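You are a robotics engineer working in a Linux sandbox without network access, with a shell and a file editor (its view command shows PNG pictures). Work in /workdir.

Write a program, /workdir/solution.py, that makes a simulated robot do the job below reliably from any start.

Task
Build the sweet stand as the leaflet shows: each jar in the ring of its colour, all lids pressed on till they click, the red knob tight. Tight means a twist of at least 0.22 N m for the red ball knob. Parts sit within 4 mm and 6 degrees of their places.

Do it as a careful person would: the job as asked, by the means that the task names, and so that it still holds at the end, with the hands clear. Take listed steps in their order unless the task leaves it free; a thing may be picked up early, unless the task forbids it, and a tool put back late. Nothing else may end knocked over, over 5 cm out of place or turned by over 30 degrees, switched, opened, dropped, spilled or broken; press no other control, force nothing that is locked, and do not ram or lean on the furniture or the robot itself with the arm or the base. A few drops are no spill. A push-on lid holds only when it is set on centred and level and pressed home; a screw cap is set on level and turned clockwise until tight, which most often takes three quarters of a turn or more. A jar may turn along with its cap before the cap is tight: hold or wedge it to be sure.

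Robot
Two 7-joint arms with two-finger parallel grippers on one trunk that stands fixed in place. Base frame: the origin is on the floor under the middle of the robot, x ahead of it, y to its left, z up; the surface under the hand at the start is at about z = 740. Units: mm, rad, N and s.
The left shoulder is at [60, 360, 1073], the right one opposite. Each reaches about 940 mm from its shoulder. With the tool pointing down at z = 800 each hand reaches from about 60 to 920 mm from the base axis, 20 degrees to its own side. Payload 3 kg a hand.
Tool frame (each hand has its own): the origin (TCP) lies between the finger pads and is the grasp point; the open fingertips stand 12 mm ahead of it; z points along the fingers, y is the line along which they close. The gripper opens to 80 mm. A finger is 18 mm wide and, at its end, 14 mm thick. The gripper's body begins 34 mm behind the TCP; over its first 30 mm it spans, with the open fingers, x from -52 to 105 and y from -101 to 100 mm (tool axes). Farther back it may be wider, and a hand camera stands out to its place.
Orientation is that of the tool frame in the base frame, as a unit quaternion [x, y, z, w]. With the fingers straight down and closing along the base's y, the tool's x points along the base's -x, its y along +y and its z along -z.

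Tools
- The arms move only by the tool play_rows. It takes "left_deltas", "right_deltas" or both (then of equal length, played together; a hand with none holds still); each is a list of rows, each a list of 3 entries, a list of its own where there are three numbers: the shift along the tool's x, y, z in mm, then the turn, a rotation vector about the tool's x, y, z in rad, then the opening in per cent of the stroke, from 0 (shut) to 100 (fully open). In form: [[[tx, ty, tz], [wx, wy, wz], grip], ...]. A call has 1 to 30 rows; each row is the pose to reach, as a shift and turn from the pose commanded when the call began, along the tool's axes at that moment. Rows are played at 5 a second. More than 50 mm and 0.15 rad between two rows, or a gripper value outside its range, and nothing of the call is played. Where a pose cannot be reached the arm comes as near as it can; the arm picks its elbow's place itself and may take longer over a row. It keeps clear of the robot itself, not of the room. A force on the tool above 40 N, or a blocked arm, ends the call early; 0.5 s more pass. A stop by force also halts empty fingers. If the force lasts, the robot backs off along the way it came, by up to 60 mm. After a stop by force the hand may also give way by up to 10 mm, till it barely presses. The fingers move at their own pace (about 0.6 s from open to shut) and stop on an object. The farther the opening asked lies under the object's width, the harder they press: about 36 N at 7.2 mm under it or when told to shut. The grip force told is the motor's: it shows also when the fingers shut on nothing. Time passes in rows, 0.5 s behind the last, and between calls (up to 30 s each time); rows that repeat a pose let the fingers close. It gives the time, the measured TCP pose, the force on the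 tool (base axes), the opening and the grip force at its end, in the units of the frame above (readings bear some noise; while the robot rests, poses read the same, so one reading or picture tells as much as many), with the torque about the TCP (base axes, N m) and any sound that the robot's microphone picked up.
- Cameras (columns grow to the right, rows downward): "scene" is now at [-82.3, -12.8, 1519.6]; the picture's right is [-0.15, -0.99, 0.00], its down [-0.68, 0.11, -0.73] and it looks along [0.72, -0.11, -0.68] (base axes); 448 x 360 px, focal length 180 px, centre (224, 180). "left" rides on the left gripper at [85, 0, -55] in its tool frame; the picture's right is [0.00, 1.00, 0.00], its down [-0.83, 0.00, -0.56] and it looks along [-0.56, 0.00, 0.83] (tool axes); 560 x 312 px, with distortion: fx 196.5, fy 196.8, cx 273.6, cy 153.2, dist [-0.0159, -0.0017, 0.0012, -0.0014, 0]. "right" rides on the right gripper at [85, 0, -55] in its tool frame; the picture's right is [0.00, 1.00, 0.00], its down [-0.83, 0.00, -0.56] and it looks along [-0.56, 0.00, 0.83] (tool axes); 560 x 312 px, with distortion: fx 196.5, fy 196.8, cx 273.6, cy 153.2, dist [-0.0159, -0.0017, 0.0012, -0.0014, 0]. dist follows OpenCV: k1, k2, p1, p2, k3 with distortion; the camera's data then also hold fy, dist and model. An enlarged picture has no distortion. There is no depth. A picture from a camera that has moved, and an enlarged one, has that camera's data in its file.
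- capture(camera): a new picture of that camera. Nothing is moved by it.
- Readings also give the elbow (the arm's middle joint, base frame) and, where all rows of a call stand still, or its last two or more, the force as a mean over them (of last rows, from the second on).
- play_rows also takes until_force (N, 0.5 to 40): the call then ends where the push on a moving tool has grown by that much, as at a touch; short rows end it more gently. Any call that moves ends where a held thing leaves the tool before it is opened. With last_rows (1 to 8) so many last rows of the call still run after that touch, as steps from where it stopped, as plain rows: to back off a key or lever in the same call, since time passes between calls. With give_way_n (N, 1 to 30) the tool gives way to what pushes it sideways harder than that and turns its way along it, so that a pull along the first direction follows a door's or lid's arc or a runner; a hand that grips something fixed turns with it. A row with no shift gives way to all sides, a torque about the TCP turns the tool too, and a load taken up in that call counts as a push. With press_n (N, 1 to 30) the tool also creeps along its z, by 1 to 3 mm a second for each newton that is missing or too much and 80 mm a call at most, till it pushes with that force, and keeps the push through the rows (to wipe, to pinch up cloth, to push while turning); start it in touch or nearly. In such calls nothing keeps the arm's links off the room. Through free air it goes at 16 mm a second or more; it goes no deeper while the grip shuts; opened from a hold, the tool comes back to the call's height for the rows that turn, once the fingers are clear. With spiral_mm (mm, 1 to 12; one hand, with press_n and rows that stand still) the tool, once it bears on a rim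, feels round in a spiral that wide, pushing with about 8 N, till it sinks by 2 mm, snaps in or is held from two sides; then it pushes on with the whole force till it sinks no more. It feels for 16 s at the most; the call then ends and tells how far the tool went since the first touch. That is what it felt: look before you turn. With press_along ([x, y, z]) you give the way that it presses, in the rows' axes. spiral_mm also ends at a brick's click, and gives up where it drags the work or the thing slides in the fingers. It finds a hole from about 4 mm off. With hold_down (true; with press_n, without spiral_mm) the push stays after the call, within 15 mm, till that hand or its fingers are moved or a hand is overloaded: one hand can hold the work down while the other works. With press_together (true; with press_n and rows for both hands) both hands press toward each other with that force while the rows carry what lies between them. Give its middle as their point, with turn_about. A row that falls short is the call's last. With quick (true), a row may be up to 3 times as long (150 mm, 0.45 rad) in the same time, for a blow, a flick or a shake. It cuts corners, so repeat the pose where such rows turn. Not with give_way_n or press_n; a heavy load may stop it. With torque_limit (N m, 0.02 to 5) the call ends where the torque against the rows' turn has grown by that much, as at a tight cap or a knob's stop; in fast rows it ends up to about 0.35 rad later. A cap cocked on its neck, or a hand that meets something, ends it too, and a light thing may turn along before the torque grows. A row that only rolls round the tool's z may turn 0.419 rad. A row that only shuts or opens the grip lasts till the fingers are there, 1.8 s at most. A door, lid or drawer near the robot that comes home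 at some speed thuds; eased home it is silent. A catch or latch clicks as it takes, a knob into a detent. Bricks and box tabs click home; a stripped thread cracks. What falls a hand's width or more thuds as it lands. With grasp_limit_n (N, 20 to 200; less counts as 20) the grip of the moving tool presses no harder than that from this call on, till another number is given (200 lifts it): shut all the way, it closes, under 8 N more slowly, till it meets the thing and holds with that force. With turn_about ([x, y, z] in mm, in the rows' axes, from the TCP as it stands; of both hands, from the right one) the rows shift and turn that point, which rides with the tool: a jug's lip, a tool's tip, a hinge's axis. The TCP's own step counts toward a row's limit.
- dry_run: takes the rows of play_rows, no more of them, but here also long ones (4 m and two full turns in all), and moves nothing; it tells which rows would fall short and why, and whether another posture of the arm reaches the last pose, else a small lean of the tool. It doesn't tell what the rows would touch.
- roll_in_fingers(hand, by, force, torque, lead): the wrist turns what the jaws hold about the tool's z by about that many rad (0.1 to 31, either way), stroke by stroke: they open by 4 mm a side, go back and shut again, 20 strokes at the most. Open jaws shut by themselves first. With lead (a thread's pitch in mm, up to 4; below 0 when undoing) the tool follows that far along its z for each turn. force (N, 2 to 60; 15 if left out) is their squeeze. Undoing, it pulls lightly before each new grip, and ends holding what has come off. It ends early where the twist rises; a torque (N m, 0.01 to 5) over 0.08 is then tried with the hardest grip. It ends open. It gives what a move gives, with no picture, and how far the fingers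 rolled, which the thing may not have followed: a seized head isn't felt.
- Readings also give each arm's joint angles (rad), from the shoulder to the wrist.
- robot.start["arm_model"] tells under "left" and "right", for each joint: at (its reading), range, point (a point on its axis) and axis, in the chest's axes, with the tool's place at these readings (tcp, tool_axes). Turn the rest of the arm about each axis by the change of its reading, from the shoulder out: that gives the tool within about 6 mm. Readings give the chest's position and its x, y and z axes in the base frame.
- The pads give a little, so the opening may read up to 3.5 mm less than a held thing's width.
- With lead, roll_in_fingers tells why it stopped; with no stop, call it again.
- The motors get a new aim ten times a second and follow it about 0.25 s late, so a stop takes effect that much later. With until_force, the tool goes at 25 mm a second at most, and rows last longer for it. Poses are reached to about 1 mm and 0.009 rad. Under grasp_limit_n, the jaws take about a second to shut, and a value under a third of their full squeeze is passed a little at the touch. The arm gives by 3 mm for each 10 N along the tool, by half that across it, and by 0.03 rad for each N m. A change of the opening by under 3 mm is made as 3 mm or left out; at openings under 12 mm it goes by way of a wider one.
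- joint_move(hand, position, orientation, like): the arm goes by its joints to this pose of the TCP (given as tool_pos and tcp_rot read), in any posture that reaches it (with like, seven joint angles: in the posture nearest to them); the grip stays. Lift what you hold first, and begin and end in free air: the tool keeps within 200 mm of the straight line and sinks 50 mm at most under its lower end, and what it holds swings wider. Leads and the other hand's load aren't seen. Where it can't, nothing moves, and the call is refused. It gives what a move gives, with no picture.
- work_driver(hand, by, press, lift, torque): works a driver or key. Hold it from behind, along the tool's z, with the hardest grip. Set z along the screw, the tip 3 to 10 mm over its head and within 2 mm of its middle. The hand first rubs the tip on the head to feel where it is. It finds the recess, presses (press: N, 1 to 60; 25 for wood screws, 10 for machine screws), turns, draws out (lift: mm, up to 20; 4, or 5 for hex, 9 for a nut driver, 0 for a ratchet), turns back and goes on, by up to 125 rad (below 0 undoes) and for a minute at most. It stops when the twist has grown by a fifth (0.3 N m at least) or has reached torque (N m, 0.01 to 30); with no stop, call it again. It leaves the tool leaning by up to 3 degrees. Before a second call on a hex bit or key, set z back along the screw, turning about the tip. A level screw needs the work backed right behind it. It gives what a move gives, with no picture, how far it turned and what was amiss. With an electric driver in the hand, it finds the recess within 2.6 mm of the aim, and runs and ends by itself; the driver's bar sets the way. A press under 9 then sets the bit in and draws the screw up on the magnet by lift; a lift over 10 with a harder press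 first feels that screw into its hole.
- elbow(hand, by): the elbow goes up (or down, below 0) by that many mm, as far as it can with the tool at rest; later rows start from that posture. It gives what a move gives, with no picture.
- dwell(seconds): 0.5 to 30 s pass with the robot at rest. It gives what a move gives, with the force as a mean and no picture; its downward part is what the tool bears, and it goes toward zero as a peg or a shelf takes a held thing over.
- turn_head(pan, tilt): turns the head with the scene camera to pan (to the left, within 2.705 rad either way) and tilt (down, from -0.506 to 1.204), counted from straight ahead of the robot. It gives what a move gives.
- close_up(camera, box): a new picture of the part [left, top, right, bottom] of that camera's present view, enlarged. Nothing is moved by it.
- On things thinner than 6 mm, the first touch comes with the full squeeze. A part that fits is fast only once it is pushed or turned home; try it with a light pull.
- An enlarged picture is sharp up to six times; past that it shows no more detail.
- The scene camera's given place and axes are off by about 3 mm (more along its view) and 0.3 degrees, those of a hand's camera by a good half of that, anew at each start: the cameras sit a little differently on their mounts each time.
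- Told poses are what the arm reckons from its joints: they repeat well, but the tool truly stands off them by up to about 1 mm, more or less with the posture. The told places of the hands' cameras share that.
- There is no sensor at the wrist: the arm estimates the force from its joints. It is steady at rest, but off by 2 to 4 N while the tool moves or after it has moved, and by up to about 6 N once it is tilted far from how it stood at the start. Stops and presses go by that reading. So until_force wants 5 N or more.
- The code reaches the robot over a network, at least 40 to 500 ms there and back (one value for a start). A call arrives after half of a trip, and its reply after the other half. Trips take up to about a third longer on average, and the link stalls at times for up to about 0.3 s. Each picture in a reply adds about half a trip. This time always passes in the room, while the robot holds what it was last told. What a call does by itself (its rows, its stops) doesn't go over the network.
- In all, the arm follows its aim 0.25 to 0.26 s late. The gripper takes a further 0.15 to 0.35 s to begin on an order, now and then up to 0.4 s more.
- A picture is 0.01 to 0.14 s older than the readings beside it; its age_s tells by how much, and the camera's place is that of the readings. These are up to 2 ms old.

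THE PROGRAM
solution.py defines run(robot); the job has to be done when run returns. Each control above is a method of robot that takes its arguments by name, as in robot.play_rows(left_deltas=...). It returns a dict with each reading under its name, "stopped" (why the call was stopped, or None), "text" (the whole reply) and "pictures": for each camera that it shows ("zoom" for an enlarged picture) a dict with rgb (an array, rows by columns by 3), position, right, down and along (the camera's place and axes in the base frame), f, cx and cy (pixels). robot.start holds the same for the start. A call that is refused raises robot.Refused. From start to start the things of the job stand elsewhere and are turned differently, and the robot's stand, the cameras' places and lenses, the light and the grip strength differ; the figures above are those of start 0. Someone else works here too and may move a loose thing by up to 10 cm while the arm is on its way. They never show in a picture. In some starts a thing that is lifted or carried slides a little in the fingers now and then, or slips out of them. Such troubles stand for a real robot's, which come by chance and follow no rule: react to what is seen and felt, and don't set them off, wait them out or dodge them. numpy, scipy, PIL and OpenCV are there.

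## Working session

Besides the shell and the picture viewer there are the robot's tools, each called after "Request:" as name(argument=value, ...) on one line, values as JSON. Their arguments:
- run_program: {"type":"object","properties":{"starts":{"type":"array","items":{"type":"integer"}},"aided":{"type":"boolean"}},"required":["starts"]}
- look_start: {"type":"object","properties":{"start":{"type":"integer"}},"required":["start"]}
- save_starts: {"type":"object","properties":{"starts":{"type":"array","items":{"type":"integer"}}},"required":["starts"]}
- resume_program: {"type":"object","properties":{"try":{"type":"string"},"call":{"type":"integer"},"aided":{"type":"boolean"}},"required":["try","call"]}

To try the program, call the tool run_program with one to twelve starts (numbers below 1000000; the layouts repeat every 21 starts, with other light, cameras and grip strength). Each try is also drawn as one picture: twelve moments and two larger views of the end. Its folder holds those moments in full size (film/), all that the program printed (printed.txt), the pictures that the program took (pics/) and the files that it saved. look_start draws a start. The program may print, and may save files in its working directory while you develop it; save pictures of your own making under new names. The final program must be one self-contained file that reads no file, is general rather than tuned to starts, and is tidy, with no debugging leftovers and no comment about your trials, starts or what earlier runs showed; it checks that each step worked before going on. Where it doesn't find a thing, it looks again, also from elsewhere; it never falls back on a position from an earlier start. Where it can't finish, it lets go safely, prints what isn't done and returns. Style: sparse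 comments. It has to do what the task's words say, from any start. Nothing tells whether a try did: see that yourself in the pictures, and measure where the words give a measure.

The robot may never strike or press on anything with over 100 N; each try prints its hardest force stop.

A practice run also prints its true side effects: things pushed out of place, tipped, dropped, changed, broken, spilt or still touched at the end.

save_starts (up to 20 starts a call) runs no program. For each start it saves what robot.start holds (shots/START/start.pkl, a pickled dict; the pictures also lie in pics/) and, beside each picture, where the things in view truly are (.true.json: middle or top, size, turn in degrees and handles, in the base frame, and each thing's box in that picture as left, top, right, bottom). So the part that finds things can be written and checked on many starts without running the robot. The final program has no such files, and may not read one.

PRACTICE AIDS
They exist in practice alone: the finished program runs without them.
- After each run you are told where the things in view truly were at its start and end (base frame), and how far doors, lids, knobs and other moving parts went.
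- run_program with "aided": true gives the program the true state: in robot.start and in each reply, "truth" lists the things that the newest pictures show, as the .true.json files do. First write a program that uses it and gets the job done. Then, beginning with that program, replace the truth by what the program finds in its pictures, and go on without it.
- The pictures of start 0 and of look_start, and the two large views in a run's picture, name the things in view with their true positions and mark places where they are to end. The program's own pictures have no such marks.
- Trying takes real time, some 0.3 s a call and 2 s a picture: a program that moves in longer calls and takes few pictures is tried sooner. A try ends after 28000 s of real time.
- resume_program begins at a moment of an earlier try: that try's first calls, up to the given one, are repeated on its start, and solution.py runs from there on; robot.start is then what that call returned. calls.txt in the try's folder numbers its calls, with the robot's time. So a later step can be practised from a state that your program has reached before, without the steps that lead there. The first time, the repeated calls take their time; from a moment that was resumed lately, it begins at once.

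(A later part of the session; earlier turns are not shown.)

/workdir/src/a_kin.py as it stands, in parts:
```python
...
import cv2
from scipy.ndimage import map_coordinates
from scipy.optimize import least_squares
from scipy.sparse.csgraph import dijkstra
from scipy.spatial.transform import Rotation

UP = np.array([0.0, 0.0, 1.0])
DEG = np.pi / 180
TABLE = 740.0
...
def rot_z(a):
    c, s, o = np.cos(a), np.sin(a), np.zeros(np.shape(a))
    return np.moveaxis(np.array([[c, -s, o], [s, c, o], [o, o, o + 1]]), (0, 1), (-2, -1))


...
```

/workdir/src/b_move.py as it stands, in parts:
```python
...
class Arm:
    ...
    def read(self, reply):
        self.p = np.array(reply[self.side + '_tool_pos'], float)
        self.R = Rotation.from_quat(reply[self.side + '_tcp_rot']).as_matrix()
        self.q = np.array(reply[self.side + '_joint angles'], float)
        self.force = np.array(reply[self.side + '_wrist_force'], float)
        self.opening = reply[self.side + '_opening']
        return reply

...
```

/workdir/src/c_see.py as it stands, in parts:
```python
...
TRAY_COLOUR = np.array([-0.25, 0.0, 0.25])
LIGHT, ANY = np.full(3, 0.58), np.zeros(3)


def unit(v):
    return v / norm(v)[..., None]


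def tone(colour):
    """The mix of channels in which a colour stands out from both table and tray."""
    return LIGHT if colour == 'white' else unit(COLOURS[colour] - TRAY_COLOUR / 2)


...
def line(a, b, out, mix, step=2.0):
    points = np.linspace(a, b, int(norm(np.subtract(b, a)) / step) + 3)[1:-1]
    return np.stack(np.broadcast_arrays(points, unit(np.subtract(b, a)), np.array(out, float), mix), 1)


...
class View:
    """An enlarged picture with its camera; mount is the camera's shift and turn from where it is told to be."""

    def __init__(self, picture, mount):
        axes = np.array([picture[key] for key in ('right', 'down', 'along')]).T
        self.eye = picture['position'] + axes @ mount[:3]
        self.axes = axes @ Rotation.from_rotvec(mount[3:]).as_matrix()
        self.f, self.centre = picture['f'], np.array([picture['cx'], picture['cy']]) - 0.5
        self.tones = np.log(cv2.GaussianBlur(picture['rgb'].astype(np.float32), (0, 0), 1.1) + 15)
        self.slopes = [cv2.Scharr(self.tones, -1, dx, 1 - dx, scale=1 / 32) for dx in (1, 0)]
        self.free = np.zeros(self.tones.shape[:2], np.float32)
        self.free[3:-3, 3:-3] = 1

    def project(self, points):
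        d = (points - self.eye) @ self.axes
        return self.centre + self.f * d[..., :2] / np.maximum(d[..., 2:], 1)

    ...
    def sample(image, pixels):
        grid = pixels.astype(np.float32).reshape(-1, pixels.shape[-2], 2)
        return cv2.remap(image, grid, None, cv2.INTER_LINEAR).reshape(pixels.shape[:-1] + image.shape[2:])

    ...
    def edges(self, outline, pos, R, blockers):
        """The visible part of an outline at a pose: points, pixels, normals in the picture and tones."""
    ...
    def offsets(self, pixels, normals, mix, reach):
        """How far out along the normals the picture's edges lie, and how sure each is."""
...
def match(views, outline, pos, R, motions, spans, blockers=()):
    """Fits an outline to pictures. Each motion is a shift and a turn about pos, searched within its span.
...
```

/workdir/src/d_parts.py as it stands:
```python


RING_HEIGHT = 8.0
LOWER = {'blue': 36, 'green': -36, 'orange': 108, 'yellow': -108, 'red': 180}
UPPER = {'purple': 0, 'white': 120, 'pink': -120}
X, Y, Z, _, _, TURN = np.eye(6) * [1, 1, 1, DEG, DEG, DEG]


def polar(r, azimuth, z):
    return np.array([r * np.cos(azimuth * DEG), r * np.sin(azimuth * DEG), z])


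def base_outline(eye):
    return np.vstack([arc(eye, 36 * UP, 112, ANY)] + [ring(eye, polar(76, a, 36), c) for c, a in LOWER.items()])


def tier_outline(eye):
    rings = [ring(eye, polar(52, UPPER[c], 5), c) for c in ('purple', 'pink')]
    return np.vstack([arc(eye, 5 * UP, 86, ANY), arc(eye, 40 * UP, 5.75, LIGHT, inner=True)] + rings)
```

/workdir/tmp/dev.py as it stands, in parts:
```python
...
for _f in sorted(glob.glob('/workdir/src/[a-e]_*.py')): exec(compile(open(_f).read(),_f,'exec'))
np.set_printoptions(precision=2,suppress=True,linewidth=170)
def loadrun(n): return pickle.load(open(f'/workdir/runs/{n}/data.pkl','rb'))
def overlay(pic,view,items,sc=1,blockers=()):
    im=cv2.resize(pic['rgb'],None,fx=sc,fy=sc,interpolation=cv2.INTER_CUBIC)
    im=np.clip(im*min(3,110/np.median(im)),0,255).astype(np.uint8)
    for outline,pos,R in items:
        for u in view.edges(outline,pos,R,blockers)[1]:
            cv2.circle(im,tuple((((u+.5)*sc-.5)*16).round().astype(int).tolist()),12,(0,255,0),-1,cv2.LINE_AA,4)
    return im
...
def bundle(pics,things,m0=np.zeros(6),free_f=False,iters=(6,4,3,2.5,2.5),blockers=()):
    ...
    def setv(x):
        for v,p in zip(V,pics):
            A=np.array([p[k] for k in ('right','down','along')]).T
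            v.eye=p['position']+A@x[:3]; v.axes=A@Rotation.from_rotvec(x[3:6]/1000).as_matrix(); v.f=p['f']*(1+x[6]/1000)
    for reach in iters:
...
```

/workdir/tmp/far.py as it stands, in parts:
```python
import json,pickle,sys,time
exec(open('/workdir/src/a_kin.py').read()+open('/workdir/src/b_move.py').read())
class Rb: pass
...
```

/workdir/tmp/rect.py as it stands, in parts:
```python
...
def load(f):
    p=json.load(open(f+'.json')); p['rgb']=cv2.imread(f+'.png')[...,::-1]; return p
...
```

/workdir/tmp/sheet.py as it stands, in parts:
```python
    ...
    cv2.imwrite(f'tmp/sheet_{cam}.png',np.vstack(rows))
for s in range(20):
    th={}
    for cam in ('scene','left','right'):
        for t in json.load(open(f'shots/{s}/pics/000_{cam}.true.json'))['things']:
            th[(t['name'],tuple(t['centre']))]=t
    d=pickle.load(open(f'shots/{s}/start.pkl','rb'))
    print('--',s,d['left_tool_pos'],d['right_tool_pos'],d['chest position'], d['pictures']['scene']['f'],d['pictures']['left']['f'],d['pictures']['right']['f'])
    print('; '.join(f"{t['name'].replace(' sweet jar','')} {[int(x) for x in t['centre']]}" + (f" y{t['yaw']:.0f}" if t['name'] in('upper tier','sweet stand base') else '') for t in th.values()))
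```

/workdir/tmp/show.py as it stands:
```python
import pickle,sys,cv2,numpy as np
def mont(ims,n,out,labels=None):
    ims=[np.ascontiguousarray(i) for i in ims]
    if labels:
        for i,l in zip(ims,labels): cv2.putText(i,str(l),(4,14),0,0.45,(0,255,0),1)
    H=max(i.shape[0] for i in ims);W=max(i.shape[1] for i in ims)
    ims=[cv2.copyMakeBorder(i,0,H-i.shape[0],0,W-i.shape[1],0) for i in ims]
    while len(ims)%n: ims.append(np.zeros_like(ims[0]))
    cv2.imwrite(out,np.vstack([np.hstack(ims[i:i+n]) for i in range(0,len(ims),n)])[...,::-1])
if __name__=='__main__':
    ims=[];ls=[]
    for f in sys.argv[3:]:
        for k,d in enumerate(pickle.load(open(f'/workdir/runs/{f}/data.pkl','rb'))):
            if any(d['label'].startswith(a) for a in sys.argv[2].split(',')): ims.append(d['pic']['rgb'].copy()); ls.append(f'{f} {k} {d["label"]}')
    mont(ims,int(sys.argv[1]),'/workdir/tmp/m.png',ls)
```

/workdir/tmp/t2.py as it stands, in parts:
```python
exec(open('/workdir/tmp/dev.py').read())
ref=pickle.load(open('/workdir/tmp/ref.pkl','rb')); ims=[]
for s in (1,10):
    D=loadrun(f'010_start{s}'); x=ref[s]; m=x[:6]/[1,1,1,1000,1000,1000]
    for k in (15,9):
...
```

View /workdir/tmp/m.png

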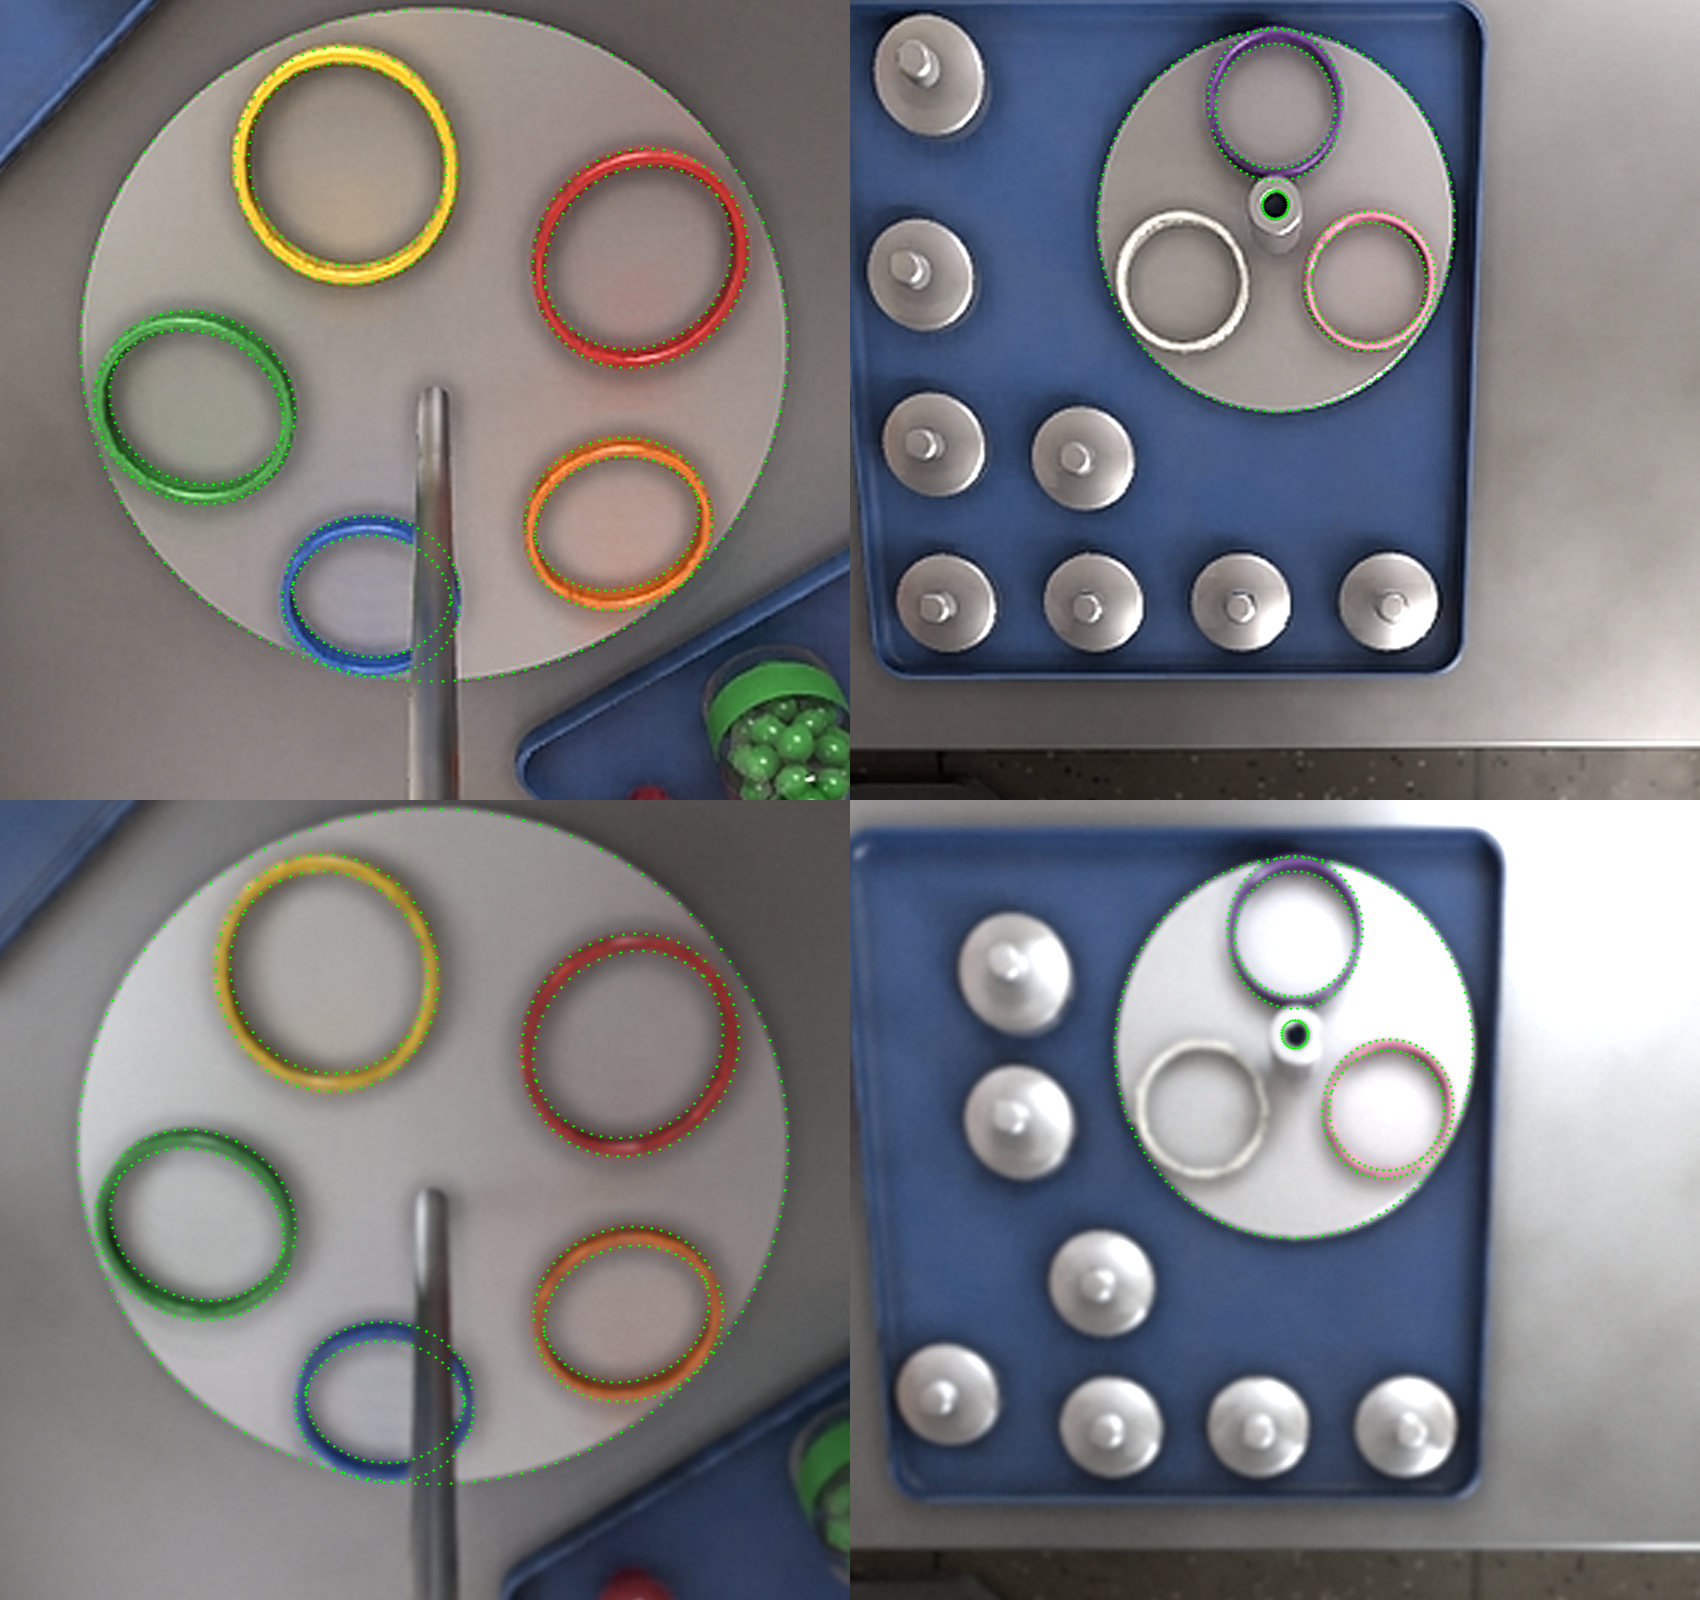

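```bash
cd /workdir && cat > tmp/t3.py <<'E'
exec(open('/workdir/tmp/dev.py').read())
ref=pickle.load(open('/workdir/tmp/ref.pkl','rb'))
def curves(g,eye,kind):
    Rb,Rp,Rt,Rq,ro,ri,h,hub,hole,zb,zt,zp,zq=g
    def rg(c,col): 
        m=tone(col); return [(c,ro,m,1,0),(c+h*UP,ro,m,-1,0),(c+h*UP,ri,m,1,1),(c,ri,m,-1,1)]
    if kind==0: return [(zp*UP,Rp,ANY,0,0)]+sum([rg(polar(Rb,a,zb),c) for c,a in LOWER.items()],[])
    return [(zq*UP,Rq,ANY,0,0),(hub*UP,hole,LIGHT,0,1)]+sum([rg(polar(Rt,UPPER[c],zt),c) for c in ('purple','pink')],[])
g=np.array([76,112,52,86,31.1,28.2,8,40,5.75,36,5,36,5.])
S=(1,2,4,7,9,10); data={s:loadrun(f'010_start{s}') for s in S}
xs={s:np.r_[ref[s][:6],0,ref[s][7:9],ref[s][10],ref[s][11:13],ref[s][14]] for s in S}
pics={s:[d['pic'] for d in data[s] if d['label']=='base' or d['label']=='survey' and d['side']=='right'] for s in S}
Vs={s:[View(p,np.zeros(6)) for p in pics[s]] for s in S}
def setv(s,x):
    for v,p in zip(Vs[s],pics[s]):
        A=np.array([p[k] for k in ('right','down','along')]).T
        v.eye=p['position']+A@x[:3]; v.axes=A@Rotation.from_rotvec(x[3:6]/1000).as_matrix(); v.f=p['f']*(1+x[6]/1000)
pose=lambda x,k:(np.r_[x[7+3*k:9+3*k],740+4*k],rot_z(x[9+3*k]*DEG))
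for FREE_F in (0,1):
  for it in range(4):
    Js=[];rs=[]
    for si,s in enumerate(S):
        x=xs[s]; setv(s,x); obs=[]
        for v in Vs[s]:
            for k in (0,1):
                pos,R=pose(x,k)
                for ci,(c,r,m,part,inner) in enumerate(curves(g,None,k)):
                    P,u,n,mix=v.edges(lambda e:arc(e,c,r,m,part,inner),pos,R,())
                    if len(P)<5: continue
                    off,sure=v.offsets(u,n,mix,3); obs.append((v,k,ci,((P-pos)@R-c)/r,u+off[:,None]*n,n,sure))
        def res(x,g):
            setv(s,x); C=[curves(g,None,k) for k in (0,1)]; PR=[pose(x,k) for k in (0,1)]
            return np.concatenate([((v.project(PR[k][0]+(C[k][ci][0]+C[k][ci][1]*L)@PR[k][1].T)-u)*n).sum(1) for v,k,ci,L,u,n,w in obs])
        r0=res(x,g); w=np.sqrt(np.concatenate([o[-1] for o in obs])/(1+(r0/.7)**2))
        J=np.zeros((len(r0),13+13*len(S)))
        for j in range(13):
            e=np.eye(13)[j]*.01; J[:,j]=(res(x,g+e)-r0)/.01; J[:,13+13*si+j]=(res(x+e,g)-r0)/.01
        Js.append((J*w[:,None]).T@(J*w[:,None])); rs.append((J*w[:,None]).T@(r0*w))
    pr=np.r_[np.full(13,1.),np.tile([.1,.1,.1,.1,.1,.1,.1 if FREE_F else 1e6,0,0,0,0,0,0],len(S))]; pr[9]=pr[10]=1e6
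    cur=np.r_[np.zeros(13),np.concatenate([xs[s] for s in S])]
    d=-np.linalg.solve(sum(Js)+np.diag(pr),sum(rs)+pr*cur); g+=d[:13]
    for si,s in enumerate(S): xs[s]=xs[s]+d[13+13*si:26+13*si]
  print('Rb,Rp,Rt,Rq,ro,ri,h,hub,hole,zb,zt,zp,zq',g,np.median(abs(r0)))
  for s in S: print(s,xs[s])
  pickle.dump(dict(xs),open(f'/workdir/tmp/ref{FREE_F}.pkl','wb'))
E
time python3 tmp/t3.py
```

```text
Traceback (most recent call last):
  File "/workdir/tmp/t3.py", line 28, in <module>
    P,u,n,mix=v.edges(lambda e:arc(e,c,r,m,part,inner),pos,R,())
              ~~~~~~~^^^^^^^^^^^^^^^^^^^^^^^^^^^^^^^^^^^^^^^^^^^
  File "/workdir/src/c_see.py", line 119, in edges
    seen = (self.sample(self.free, pixels) > 0.9) & ~hidden(points, self.eye, blockers)
            ~~~~~~~~~~~^^^^^^^^^^^^^^^^^^^
  File "/workdir/src/c_see.py", line 97, in sample
    grid = pixels.astype(np.float32).reshape(-1, pixels.shape[-2], 2)
ValueError: cannot reshape array of size 0 into shape (0,2)

real	0m6.457s
user	0m1.986s
sys	0m4.649s
```

```bash
cd /workdir && sed -i 's/^                    P,u,n,mix=v.edges/                    if not len(arc((v.eye-pos)@R,c,r,m,part,inner)): continue\n                    P,u,n,mix=v.edges/' tmp/t3.py && export OPENBLAS_NUM_THREADS=1 && time python3 tmp/t3.py
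```

```text
Rb,Rp,Rt,Rq,ro,ri,h,hub,hole,zb,zt,zp,zq [ 76.07 112.26  52.05  86.54  31.41  27.83   5.57  37.17   3.89  36.     5.    33.8    2.36] 0.37416351272401405
1 [   0.25   -1.78    3.35   -1.11   -1.34    2.04    0.    778.08 -210.15   -3.11  776.86 -558.39    0.1 ]
2 [   1.33   -2.75    0.18   -1.57    1.49   -1.43    0.    723.16 -203.67   -1.25  774.82 -568.98   -3.88]
4 [  -1.7    -1.77    5.24    0.37    2.18    0.9     0.    767.69 -153.22    0.05  771.99 -507.4     2.17]
7 [  -0.47   -1.55   -0.77   -3.79   -0.89   -2.96    0.    756.57 -190.44    3.85  777.95 -571.3    -1.52]
9 [  -2.16   -1.76   -1.47    3.45    3.42    2.44    0.    762.44 -137.67    3.07  787.97 -500.33    4.64]
10 [   0.35   -1.44    4.87    0.61   -1.16   -0.4     0.    768.16 -215.58    1.    764.43 -566.21    0.07]
Rb,Rp,Rt,Rq,ro,ri,h,hub,hole,zb,zt,zp,zq [ 76.1  112.35  52.04  86.54  31.44  27.84   5.47  37.26   3.87  36.     5.    33.58   2.26] 0.36935534985338286
1 [   0.23   -1.88    1.88   -1.37   -1.29    2.06    3.91  778.08 -210.15   -3.11  776.82 -558.36    0.09]
2 [   1.28   -2.8    -1.04   -1.69    1.62   -1.41    3.06  723.14 -203.69   -1.25  774.81 -568.97   -3.89]
4 [  -1.75   -1.87    4.28    0.08    2.28    0.96    2.29  767.69 -153.22    0.04  771.95 -507.38    2.13]
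7 [  -0.47   -1.6    -3.16   -3.96   -0.9    -2.93    6.34  756.55 -190.45    3.85  777.88 -571.19   -1.58]
9 [  -2.17   -1.83   -3.33    3.23    3.42    2.48    4.86  762.44 -137.67    3.07  787.92 -500.3     4.62]
10 [   0.36   -1.48    2.01    0.39   -1.2    -0.4     7.71  768.14 -215.58    1.    764.35 -566.09    0.01]
real	0m34.570s
user	0m30.134s
sys	0m4.419s
```

```bash
cd /workdir && cat > tmp/t4.py <<'E'
exec(open('/workdir/tmp/dev.py').read())
C=np.array([[0,1,0],[-0.8269,0,-0.5622],[-0.5622,0,0.8269]]).T
def segs(g,op):
    w,a,zt,b,c,d,e=g; out=[]
    for s in (1,-1):
        y=lambda v:s*(op/2+v)
        out+=[([w,y(a),zt+1],[w,y(a),11],[0,s,0],-LIGHT),([w,y(2.5),12],[w,y(a),12],[0,0,1],-LIGHT),([w,y(3),zt],[w,y(b),zt],[0,0,-1],-LIGHT),
              ([w,y(b),zt],[-w,y(b),zt],[0,s,0],-LIGHT),([-w,y(3),zt],[-w,y(b),zt],[-1,0,0],ANY),([w,y(c),zt+1],[w,y(c),11],[0,s,0],ANY),
              ([w,y(d),zt-1],[w,y(d+e*13),zt-14],[0,s,0],ANY)]
    return [tuple(np.array(v,float) for v in o) for o in out]
g=np.array([9,8.2,-5,7,13.5,15.5,.65])
cams=[]
for s in (1,2,4,7,9,10):
    D=loadrun(f'010_start{s}')
    for i in (1,2):
        vs=[]
        for d,op in ((D[i],80),(D[i+2],0)):
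            p=dict(d['pic']); p.update(position=np.array([85,0,-54.5]),right=C[:,0],down=C[:,1],along=C[:,2]); vs.append((View(p,np.zeros(6)),op,p))
        cams.append([vs,np.zeros(3)])
ol=lambda g,op:(lambda e:np.vstack([line(*o,.7) for o in segs(g,op)]))
for it in range(6):
    A=np.zeros((7+36,7+36)); B=np.zeros(7+36)
    for ci,cam in enumerate(cams):
        for v,op,p in cam[0]:
            if it==0 and op==0: continue
            if it==0: cam[1],_,q=match([v],ol(g,op),cam[1],np.eye(3),[X,Y,Z],[8,6,8]); continue
            f=lambda g,t:np.vstack([np.linspace(a,b,14)[1:-1] for a,b,_,_ in segs(g,op)])+t
            rows=np.vstack([np.stack(np.broadcast_arrays(np.linspace(a,b,14)[1:-1],unit(b-a),o,m),1) for a,b,o,m in segs(g,op)])
            v.free[:]=1; P,u,n,mix=v.edges(lambda e:rows,cam[1],np.eye(3),())
            if len(P)!=len(rows): print('cut',op); continue
            off,sure=v.offsets(u,n,mix,[0,9,6,4,3,3][it]); w=sure/(1+(off/[0,4,2,1,.7,.7][it])**2)
            J=np.zeros((len(off),43))
            for j in range(7): J[:,j]=((v.project(f(g+np.eye(7)[j]*.01,cam[1]))-u)*n).sum(1)/.01
            for j in range(3): J[:,7+3*ci+j]=((v.project(f(g,cam[1]+np.eye(3)[j]*.01))-u)*n).sum(1)/.01
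            A+=J.T*w@J; B+=J.T*w@off
    if it:
        d=np.linalg.solve(A+np.eye(43)*.01,B); g+=d[:7]
        for ci,cam in enumerate(cams): cam[1]=cam[1]+d[7+3*ci:10+3*ci]
        print(g,np.median(abs(off)))
M=np.array([-c[1]@C for c in cams]); print(M[1::2],M[::2],M.mean(0),M.std(0),sep='\n')
print([ (match([c[0][0][0]],ol(g,80),np.zeros(3),np.eye(3),[X,Y,Z],[9,6,9])[0]-c[1]).round(2) for c in cams])
mont([overlay(p,v,[(ol(g,op),cams[k][1],np.eye(3))],2)[:450,100:1020] for k in (1,4,10) for v,op,p in cams[k][0]],2,'/workdir/tmp/m.png')
E
export OPENBLAS_NUM_THREADS=1 && time python3 tmp/t4.py
```

```text
cut 80
cut 80
cut 80
cut 80
cut 80
cut 80
cut 80
cut 80
cut 80
cut 80
cut 80
cut 80
[ 8.81  8.12 -4.47  6.81 13.13 14.8   0.63] 3.8064634076919694
cut 80
cut 80
cut 80
cut 80
cut 80
cut 80
cut 80
cut 80
cut 80
cut 80
cut 80
cut 80
[ 8.73  8.12 -4.5   6.81 13.02 14.68  0.63] 0.5198451904438363
cut 80
cut 80
cut 80
cut 80
cut 80
cut 80
cut 80
cut 80
cut 80
cut 80
cut 80
cut 80
[ 8.73  8.12 -4.54  6.81 13.   14.66  0.63] 0.32543680444089185
cut 80
cut 80
cut 80
cut 80
cut 80
cut 80
cut 80
cut 80
cut 80
cut 80
cut 80
cut 80
[ 8.72  8.11 -4.57  6.81 12.99 14.66  0.63] 0.2901004688205307
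cut 80
cut 80
cut 80
cut 80
cut 80
cut 80
cut 80
cut 80
cut 80
cut 80
cut 80
cut 80
[ 8.72  8.11 -4.59  6.81 12.99 14.66  0.63] 0.2817920671970991
[[ 0.21 -0.05  3.81]
 [ 1.48  0.08  0.29]
 [-1.07  0.08  4.96]
 [-0.77  1.17 -0.45]
 [-1.33 -0.56 -1.24]
 [ 0.2   0.64  4.74]]
[[-0.99  0.9   6.36]
 [ 1.26 -1.68  0.42]
 [ 0.33  0.96  1.12]
 [-1.47  0.22  5.53]
 [ 0.35  1.04 -0.06]
 [-0.35 -0.05 -0.93]]
[-0.18  0.23  2.05]
[0.93 0.77 2.69]
[array([ 0.63, -0.06, -0.81]), array([ 0.72,  0.05, -0.84]), array([ 0.35,  0.12, -0.75]), array([ 0.52, -0.  , -0.72]), array([ 0.6 ,  0.  , -0.77]), array([ 0.74, -0.08, -0.91]), array([ 0.46,  0.06, -0.67]), array([ 0.42,  0.01, -0.59]), array([ 0.65,  0.05, -0.76]), array([ 0.59, -0.09, -0.82]), array([ 0.47, -0.01, -0.58]), array([ 0.53,  0.04, -0.77])]
real	0m22.149s
user	0m13.533s
sys	0m9.611s
```

View /workdir/tmp/m.png

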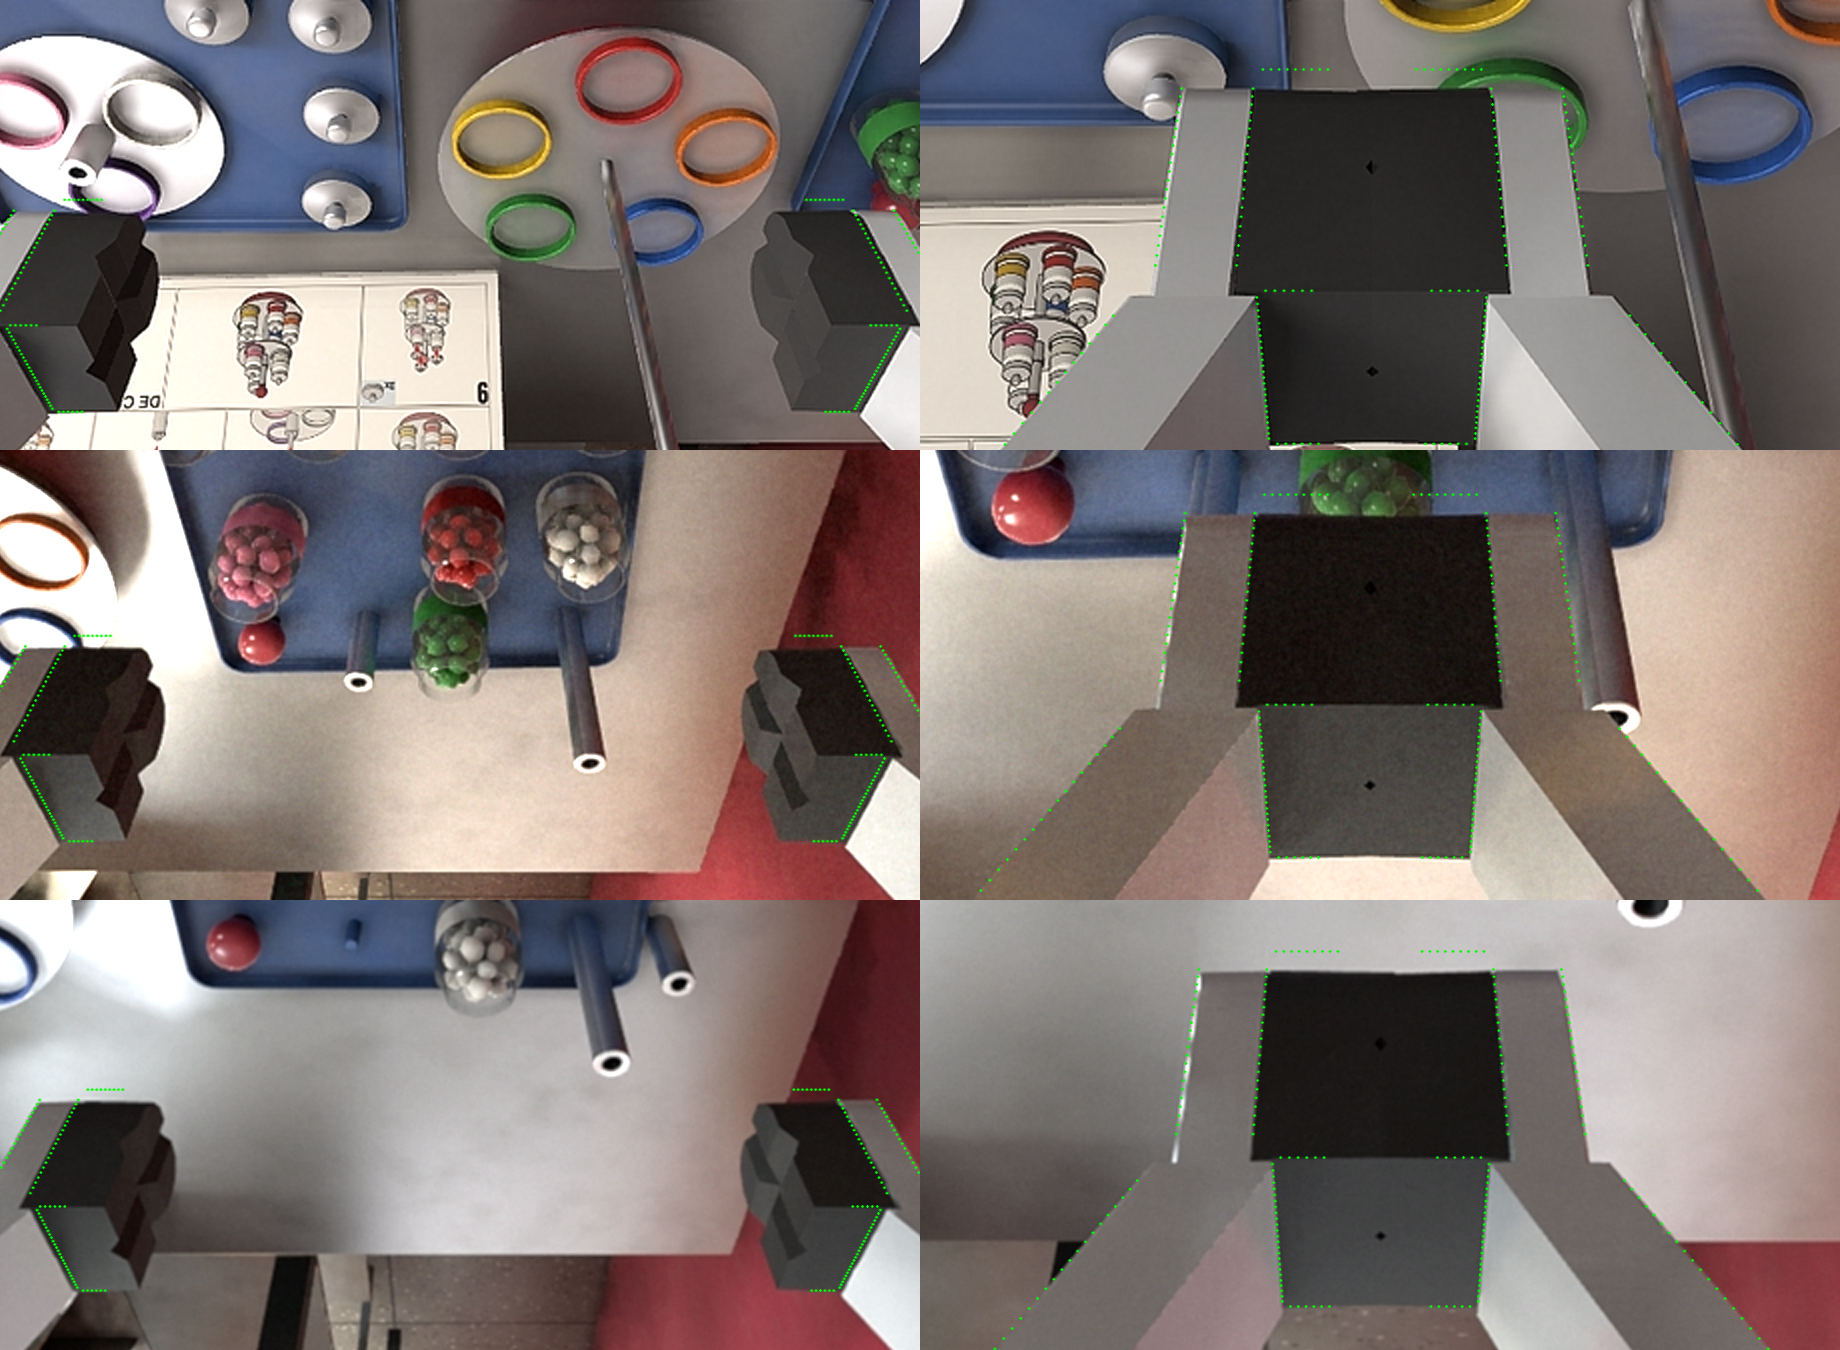

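```bash
cd /workdir && python3 - <<'E'
s=open('tmp/t4.py').read()
a=s.index('def segs'); b=s.index('cams=[]')
s=s[:a]+'''def segs(g,op):
    w,a,zt,b,c,d,e=g; out=[]; zt=-4.6
    for s in (1,-1):
        y=lambda v:s*(op/2+v)
        out+=[([w,y(a),zt+1],[w,y(a),9],[0,s,0],-LIGHT),([w,y(3),c],[w,y(a),c],[0,0,1],-LIGHT),([w,y(3),zt],[w,y(b),zt],[0,0,-1],-LIGHT),
              ([w,y(b),zt],[-w,y(b),zt],[0,s,0],-LIGHT),([-w,y(3),zt],[-w,y(b),zt],[-1,0,0],ANY)]
    return [tuple(np.array(v,float) for v in o) for o in out]
g=np.array([8.7,8.1,-4.6,6.8,10.2,15.5,.65])
'''+s[b:]
s=s.replace("mont([overlay","""
MM=[]
for s in range(20):
    st=pickle.load(open(f'/workdir/shots/{s}/start.pkl','rb'))
    for side in ('left','right'):
        p=dict(st['pictures'][side]); K=np.array([[p['f'],0,p['cx']-.5],[0,p['fy'],p['cy']-.5],[0,0,1]]); K2=np.array([[393,0,279.5],[0,393,-.5],[0,0,1]])
        m1,m2=cv2.initUndistortRectifyMap(K,p['dist'],None,K2,(560,312),cv2.CV_32FC1)
        p.update(rgb=cv2.remap(p['rgb'],m1,m2,cv2.INTER_CUBIC),f=393,cx=280,cy=0,position=np.array([85,0,-54.5]),right=C[:,0],down=C[:,1],along=C[:,2])
        t,_,q=match([View(p,np.zeros(6))],ol(g,80),np.zeros(3),np.eye(3),[X,Y,Z],[9,6,9]); MM.append(np.r_[-t@C,q])
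MM=np.array(MM); print(MM[[3,5,9,15,19,21]]); print(MM.mean(0),MM.std(0),MM.min(0),MM.max(0))
mont([overlay""")
open('tmp/t4.py','w').write(s)
E
export OPENBLAS_NUM_THREADS=1 && time python3 tmp/t4.py
```

```text
[ 8.58  7.97 -4.6   6.75  9.91 15.5   0.65] 1.2182869910867509
[ 8.58  7.97 -4.6   6.74  9.89 15.5   0.65] 0.45954383241540897
[ 8.58  7.96 -4.6   6.74  9.9  15.5   0.65] 0.35243581973812577
[ 8.58  7.96 -4.6   6.73  9.89 15.5   0.65] 0.32713746568510016
[ 8.58  7.96 -4.6   6.73  9.89 15.5   0.65] 0.28916472130953574
[[ 0.19  0.7   5.32]
 [ 1.43  0.6   1.44]
 [-1.03  0.79  6.4 ]
 [-0.78  1.64  0.59]
 [-1.29  0.05  0.09]
 [ 0.2   1.23  5.97]]
[[-0.99  1.61  7.78]
 [ 1.22 -1.09  1.61]
 [ 0.33  1.54  2.38]
 [-1.44  0.85  6.76]
 [ 0.34  1.63  1.2 ]
 [-0.35  0.4   0.08]]
[-0.18  0.83  3.3 ]
[0.91 0.77 2.78]
[array([-0.34, -0.09, -0.1 ]), array([-0.2 ,  0.01, -0.05]), array([-0.43,  0.04, -0.17]), array([-0.1 , -0.05, -0.12]), array([-0.13, -0.  , -0.12]), array([-0.09, -0.08, -0.17]), array([-0.36,  0.06, -0.07]), array([-0.09,  0.01, -0.09]), array([-0.11,  0.05, -0.14]), array([-0.17, -0.07, -0.14]), array([-0.11, -0.04, -0.1 ]), array([-0.14,  0.  , -0.13])]
[[ 0.18  0.47  5.12  0.81]
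 [ 1.54  0.32  1.2   0.81]
 [-0.95  0.47  6.21  0.86]
 [-0.77  1.39  0.34  0.86]
 [-1.2  -0.17 -0.01  0.85]
 [ 0.23  0.86  5.67  0.8 ]]
[-0.18  0.79  2.62  0.86] [1.06 0.92 2.17 0.05] [-2.67 -1.75 -1.75  0.73] [1.68 2.67 7.53 0.94]
real	0m30.799s
user	0m23.953s
sys	0m8.517s
```

```bash
cd /workdir && python3 - <<'E'
s=open('src/a_kin.py').read()
s=s.replace("from scipy.ndimage import map_coordinates\nfrom scipy.optimize import least_squares\n","from scipy.optimize import linear_sum_assignment\nfrom scipy.signal import fftconvolve\n")
open('src/a_kin.py','w').write(s)
s=open('tmp/dev.py').read()
s=s.replace("np.set_printoptions","from scipy.optimize import least_squares\ncv2.setNumThreads(1)\nnp.set_printoptions")
s+='''
def mounts(D):
    out={}
    for d in D:
        if d['label']=='open': out[d['side']]=mount_from(d['pic'])[0]
    return out
'''
open('tmp/dev.py','w').write(s)
s=open('src/c_see.py').read()
s=s.replace('''    """An enlarged picture with its camera; mount is the camera's shift and turn from where it is told to be."""

    def __init__(self, picture, mount):
        axes = np.array([picture[key] for key in ('right', 'down', 'along')]).T
        self.eye = picture['position'] + axes @ mount[:3]
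        self.axes = axes @ Rotation.from_rotvec(mount[3:]).as_matrix()
''','''    """An enlarged picture of a hand's camera; mount is how far the camera sits off its told place, in tool axes."""

    def __init__(self, picture, mount):
        self.axes = np.array([picture[key] for key in ('right', 'down', 'along')]).T
        self.R = self.axes @ CAMERA_AXES.T
        self.p = picture['position'] - self.R @ CAMERA
        self.eye = picture['position'] + self.R @ mount
''')
s=s.replace("LIGHT, ANY = np.full(3, 0.58), np.zeros(3)\n","""LIGHT, ANY = np.full(3, 0.58), np.zeros(3)
CAMERA = np.array([85.0, 0.0, -54.5])
CAMERA_AXES = np.array([[0, 1, 0], [-0.827, 0, -0.5622], [-0.5622, 0, 0.827]]).T
X, Y, Z, _, _, TURN = np.diag([1, 1, 1, DEG, DEG, DEG])
""")
s+='''

def pad_outline(eye):
    """Edges of the black pads of the open fingers, in the tool frame."""
    edges = [((8.8, 49.1, -4), (8.8, 49.1, 9), (0, 1, 0), -LIGHT), ((8.8, 44, 9.7), (8.8, 49, 9.7), UP, -LIGHT),
             ((8.8, 44, -5.2), (8.8, 47.8, -5.2), -UP, -LIGHT), ((-8.8, 44, -5.2), (-8.8, 47.8, -5.2), (-1, 0, 0), ANY),
             ((8.8, 47.8, -5.2), (-8.8, 47.8, -5.2), (0, 1, 0), -LIGHT)]
    return np.vstack([line(a * side, b * side, out * side, mix, 0.7) for a, b, out, mix in edges
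                      for side in np.array([[1, 1, 1], [1, -1, 1]])])


def mount_from(picture):
    view = View(picture, np.zeros(3))
    pos, _, share = match([view], pad_outline, view.p, view.R, np.c_[view.R.T, np.zeros((3, 3))], (8, 6, 9))
    return view.R.T @ (view.p - pos), share
'''
open('src/c_see.py','w').write(s)
s=open('src/d_parts.py').read()
s=s.replace("X, Y, Z, _, _, TURN = np.eye(6) * [1, 1, 1, DEG, DEG, DEG]\n","")
open('src/d_parts.py','w').write(s)
E
cat > src/e_survey.py <<'E'


class TopView:
    """Pictures from above, laid on level planes over the table."""
    STEP = 2.0
    CELLS = np.stack(np.meshgrid(np.arange(480, 1000, STEP), np.arange(-760, 440, STEP), indexing='ij'), -1)

    def __init__(self, views):
        self.views = views

    def layers(self, z):
        cells = np.dstack([self.CELLS, np.full(self.CELLS.shape[:2], z)])
        for view in self.views:
            pixels = view.project(cells)
            yield view.sample(view.tones, pixels), view.sample(view.free, pixels) > 0.9

    @staticmethod
    def slope(image, blur):
        down, right = np.gradient(cv2.GaussianBlur(image.astype(np.float32), (0, 0), blur))
        return down + 1j * right

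    def circles(self, z, radii, mix, blur=0.7, power=1):
        """How well level circles are outlined around each cell; a negative radius is a hole, power 2 takes any edge."""
        total, count = 0, 0.7
        for tones, seen in self.layers(z):
            slope = self.slope(tones @ mix, blur)
            total, count = total + seen * (-slope / (abs(slope) + 0.025)) ** power, count + seen
        reach = int(max(np.abs(radii)) / self.STEP) + 2
        offset = self.STEP * np.add.outer(np.arange(-reach, reach + 1), 1j * np.arange(-reach, reach + 1))
        kernel = 0
        for r in radii:
            rim = np.maximum(0, 1 - abs(abs(offset) - abs(r)) / self.STEP)
            kernel = kernel + rim / rim.sum() * (-np.sign(r) * np.exp(-1j * np.angle(offset))) ** power
        return fftconvolve(total / count, kernel / len(radii), 'same').real

    def sweets(self, z):
        """How lumpy and of what colour each cell is."""
        lumps, colour, count = 0, 0, 1e-6
        for tones, seen in self.layers(z):
            slope = self.slope(tones @ LIGHT, 0.5)
            slope = seen * slope / (abs(slope) + 0.06)
            energy, a, b = (cv2.GaussianBlur(m, (0, 0), 3) for m in (abs(slope) ** 2, (slope ** 2).real, (slope ** 2).imag))
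            lumps, count = lumps + seen * np.log(energy - np.hypot(a, b) + 0.01), count + seen
            colour = colour + seen[..., None] * (tones - tones.mean(2, keepdims=True))
        lumps = np.exp((lumps + 0.3 * np.log(0.01)) / (count + 0.3))
        return cv2.GaussianBlur(lumps, (0, 0), 5), cv2.GaussianBlur(colour / count[..., None], (0, 0), 4)

    def trays(self):
        """Outlines of the two blue trays."""
        blue, count = 0, 0
        for tones, seen in self.layers(TABLE + 10):
            blue, count = blue + seen * (tones[..., 2] - tones[..., 0] > 0.25), count + seen
        mask = cv2.morphologyEx((blue > 0.5 * count).astype(np.uint8), cv2.MORPH_OPEN, np.ones((3, 3)))
        return mask
E
cat > tmp/t5.py <<'E'
exec(open('/workdir/tmp/dev.py').read())
ims=[]
for s in (2,10):
    D=loadrun(f'010_start{s}'); M=mounts(D); print(M)
    V=[View(d['pic'],M[d['side']]) for d in D if d['label']=='survey']
    t=time.time(); top=TopView(V)
    g=lambda m,k=1:np.repeat(np.clip(m*255*k,0,255).astype(np.uint8)[::-1,::-1,None],3,2)
    lum,col=top.sweets(795)
    L=[g(top.circles(776,[112],LIGHT,power=2),2),g(top.circles(749,[86],LIGHT),1.5),g(top.circles(754,[25.5],LIGHT),1.3),g(top.circles(802,[10,-5.5],LIGHT,.5),1.5),g(top.circles(867,[10,-5.5],LIGHT,.5),1.5),
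       g(top.circles(764,[17],tone('red'),1),1.3),g(lum,3),np.clip(128+col*200,0,255).astype(np.uint8)[::-1,::-1],g(top.trays())]
    print(time.time()-t); ims+=L
mont(ims,3,'/workdir/tmp/m.png',['base','tier','lid','short','long','knob','lumps','col','tray']*2)
E
export OPENBLAS_NUM_THREADS=1 && time python3 tmp/t5.py
```

```text
{'left': array([2.46, 1.21, 0.43]), 'right': array([ 0.78,  1.51, -0.74])}
3.0055484771728516
{'left': array([ 1.76, -0.31, -1.81]), 'right': array([-2.29,  0.21,  2.74])}
2.835123062133789
real	0m13.429s
user	0m9.489s
sys	0m3.397s
```

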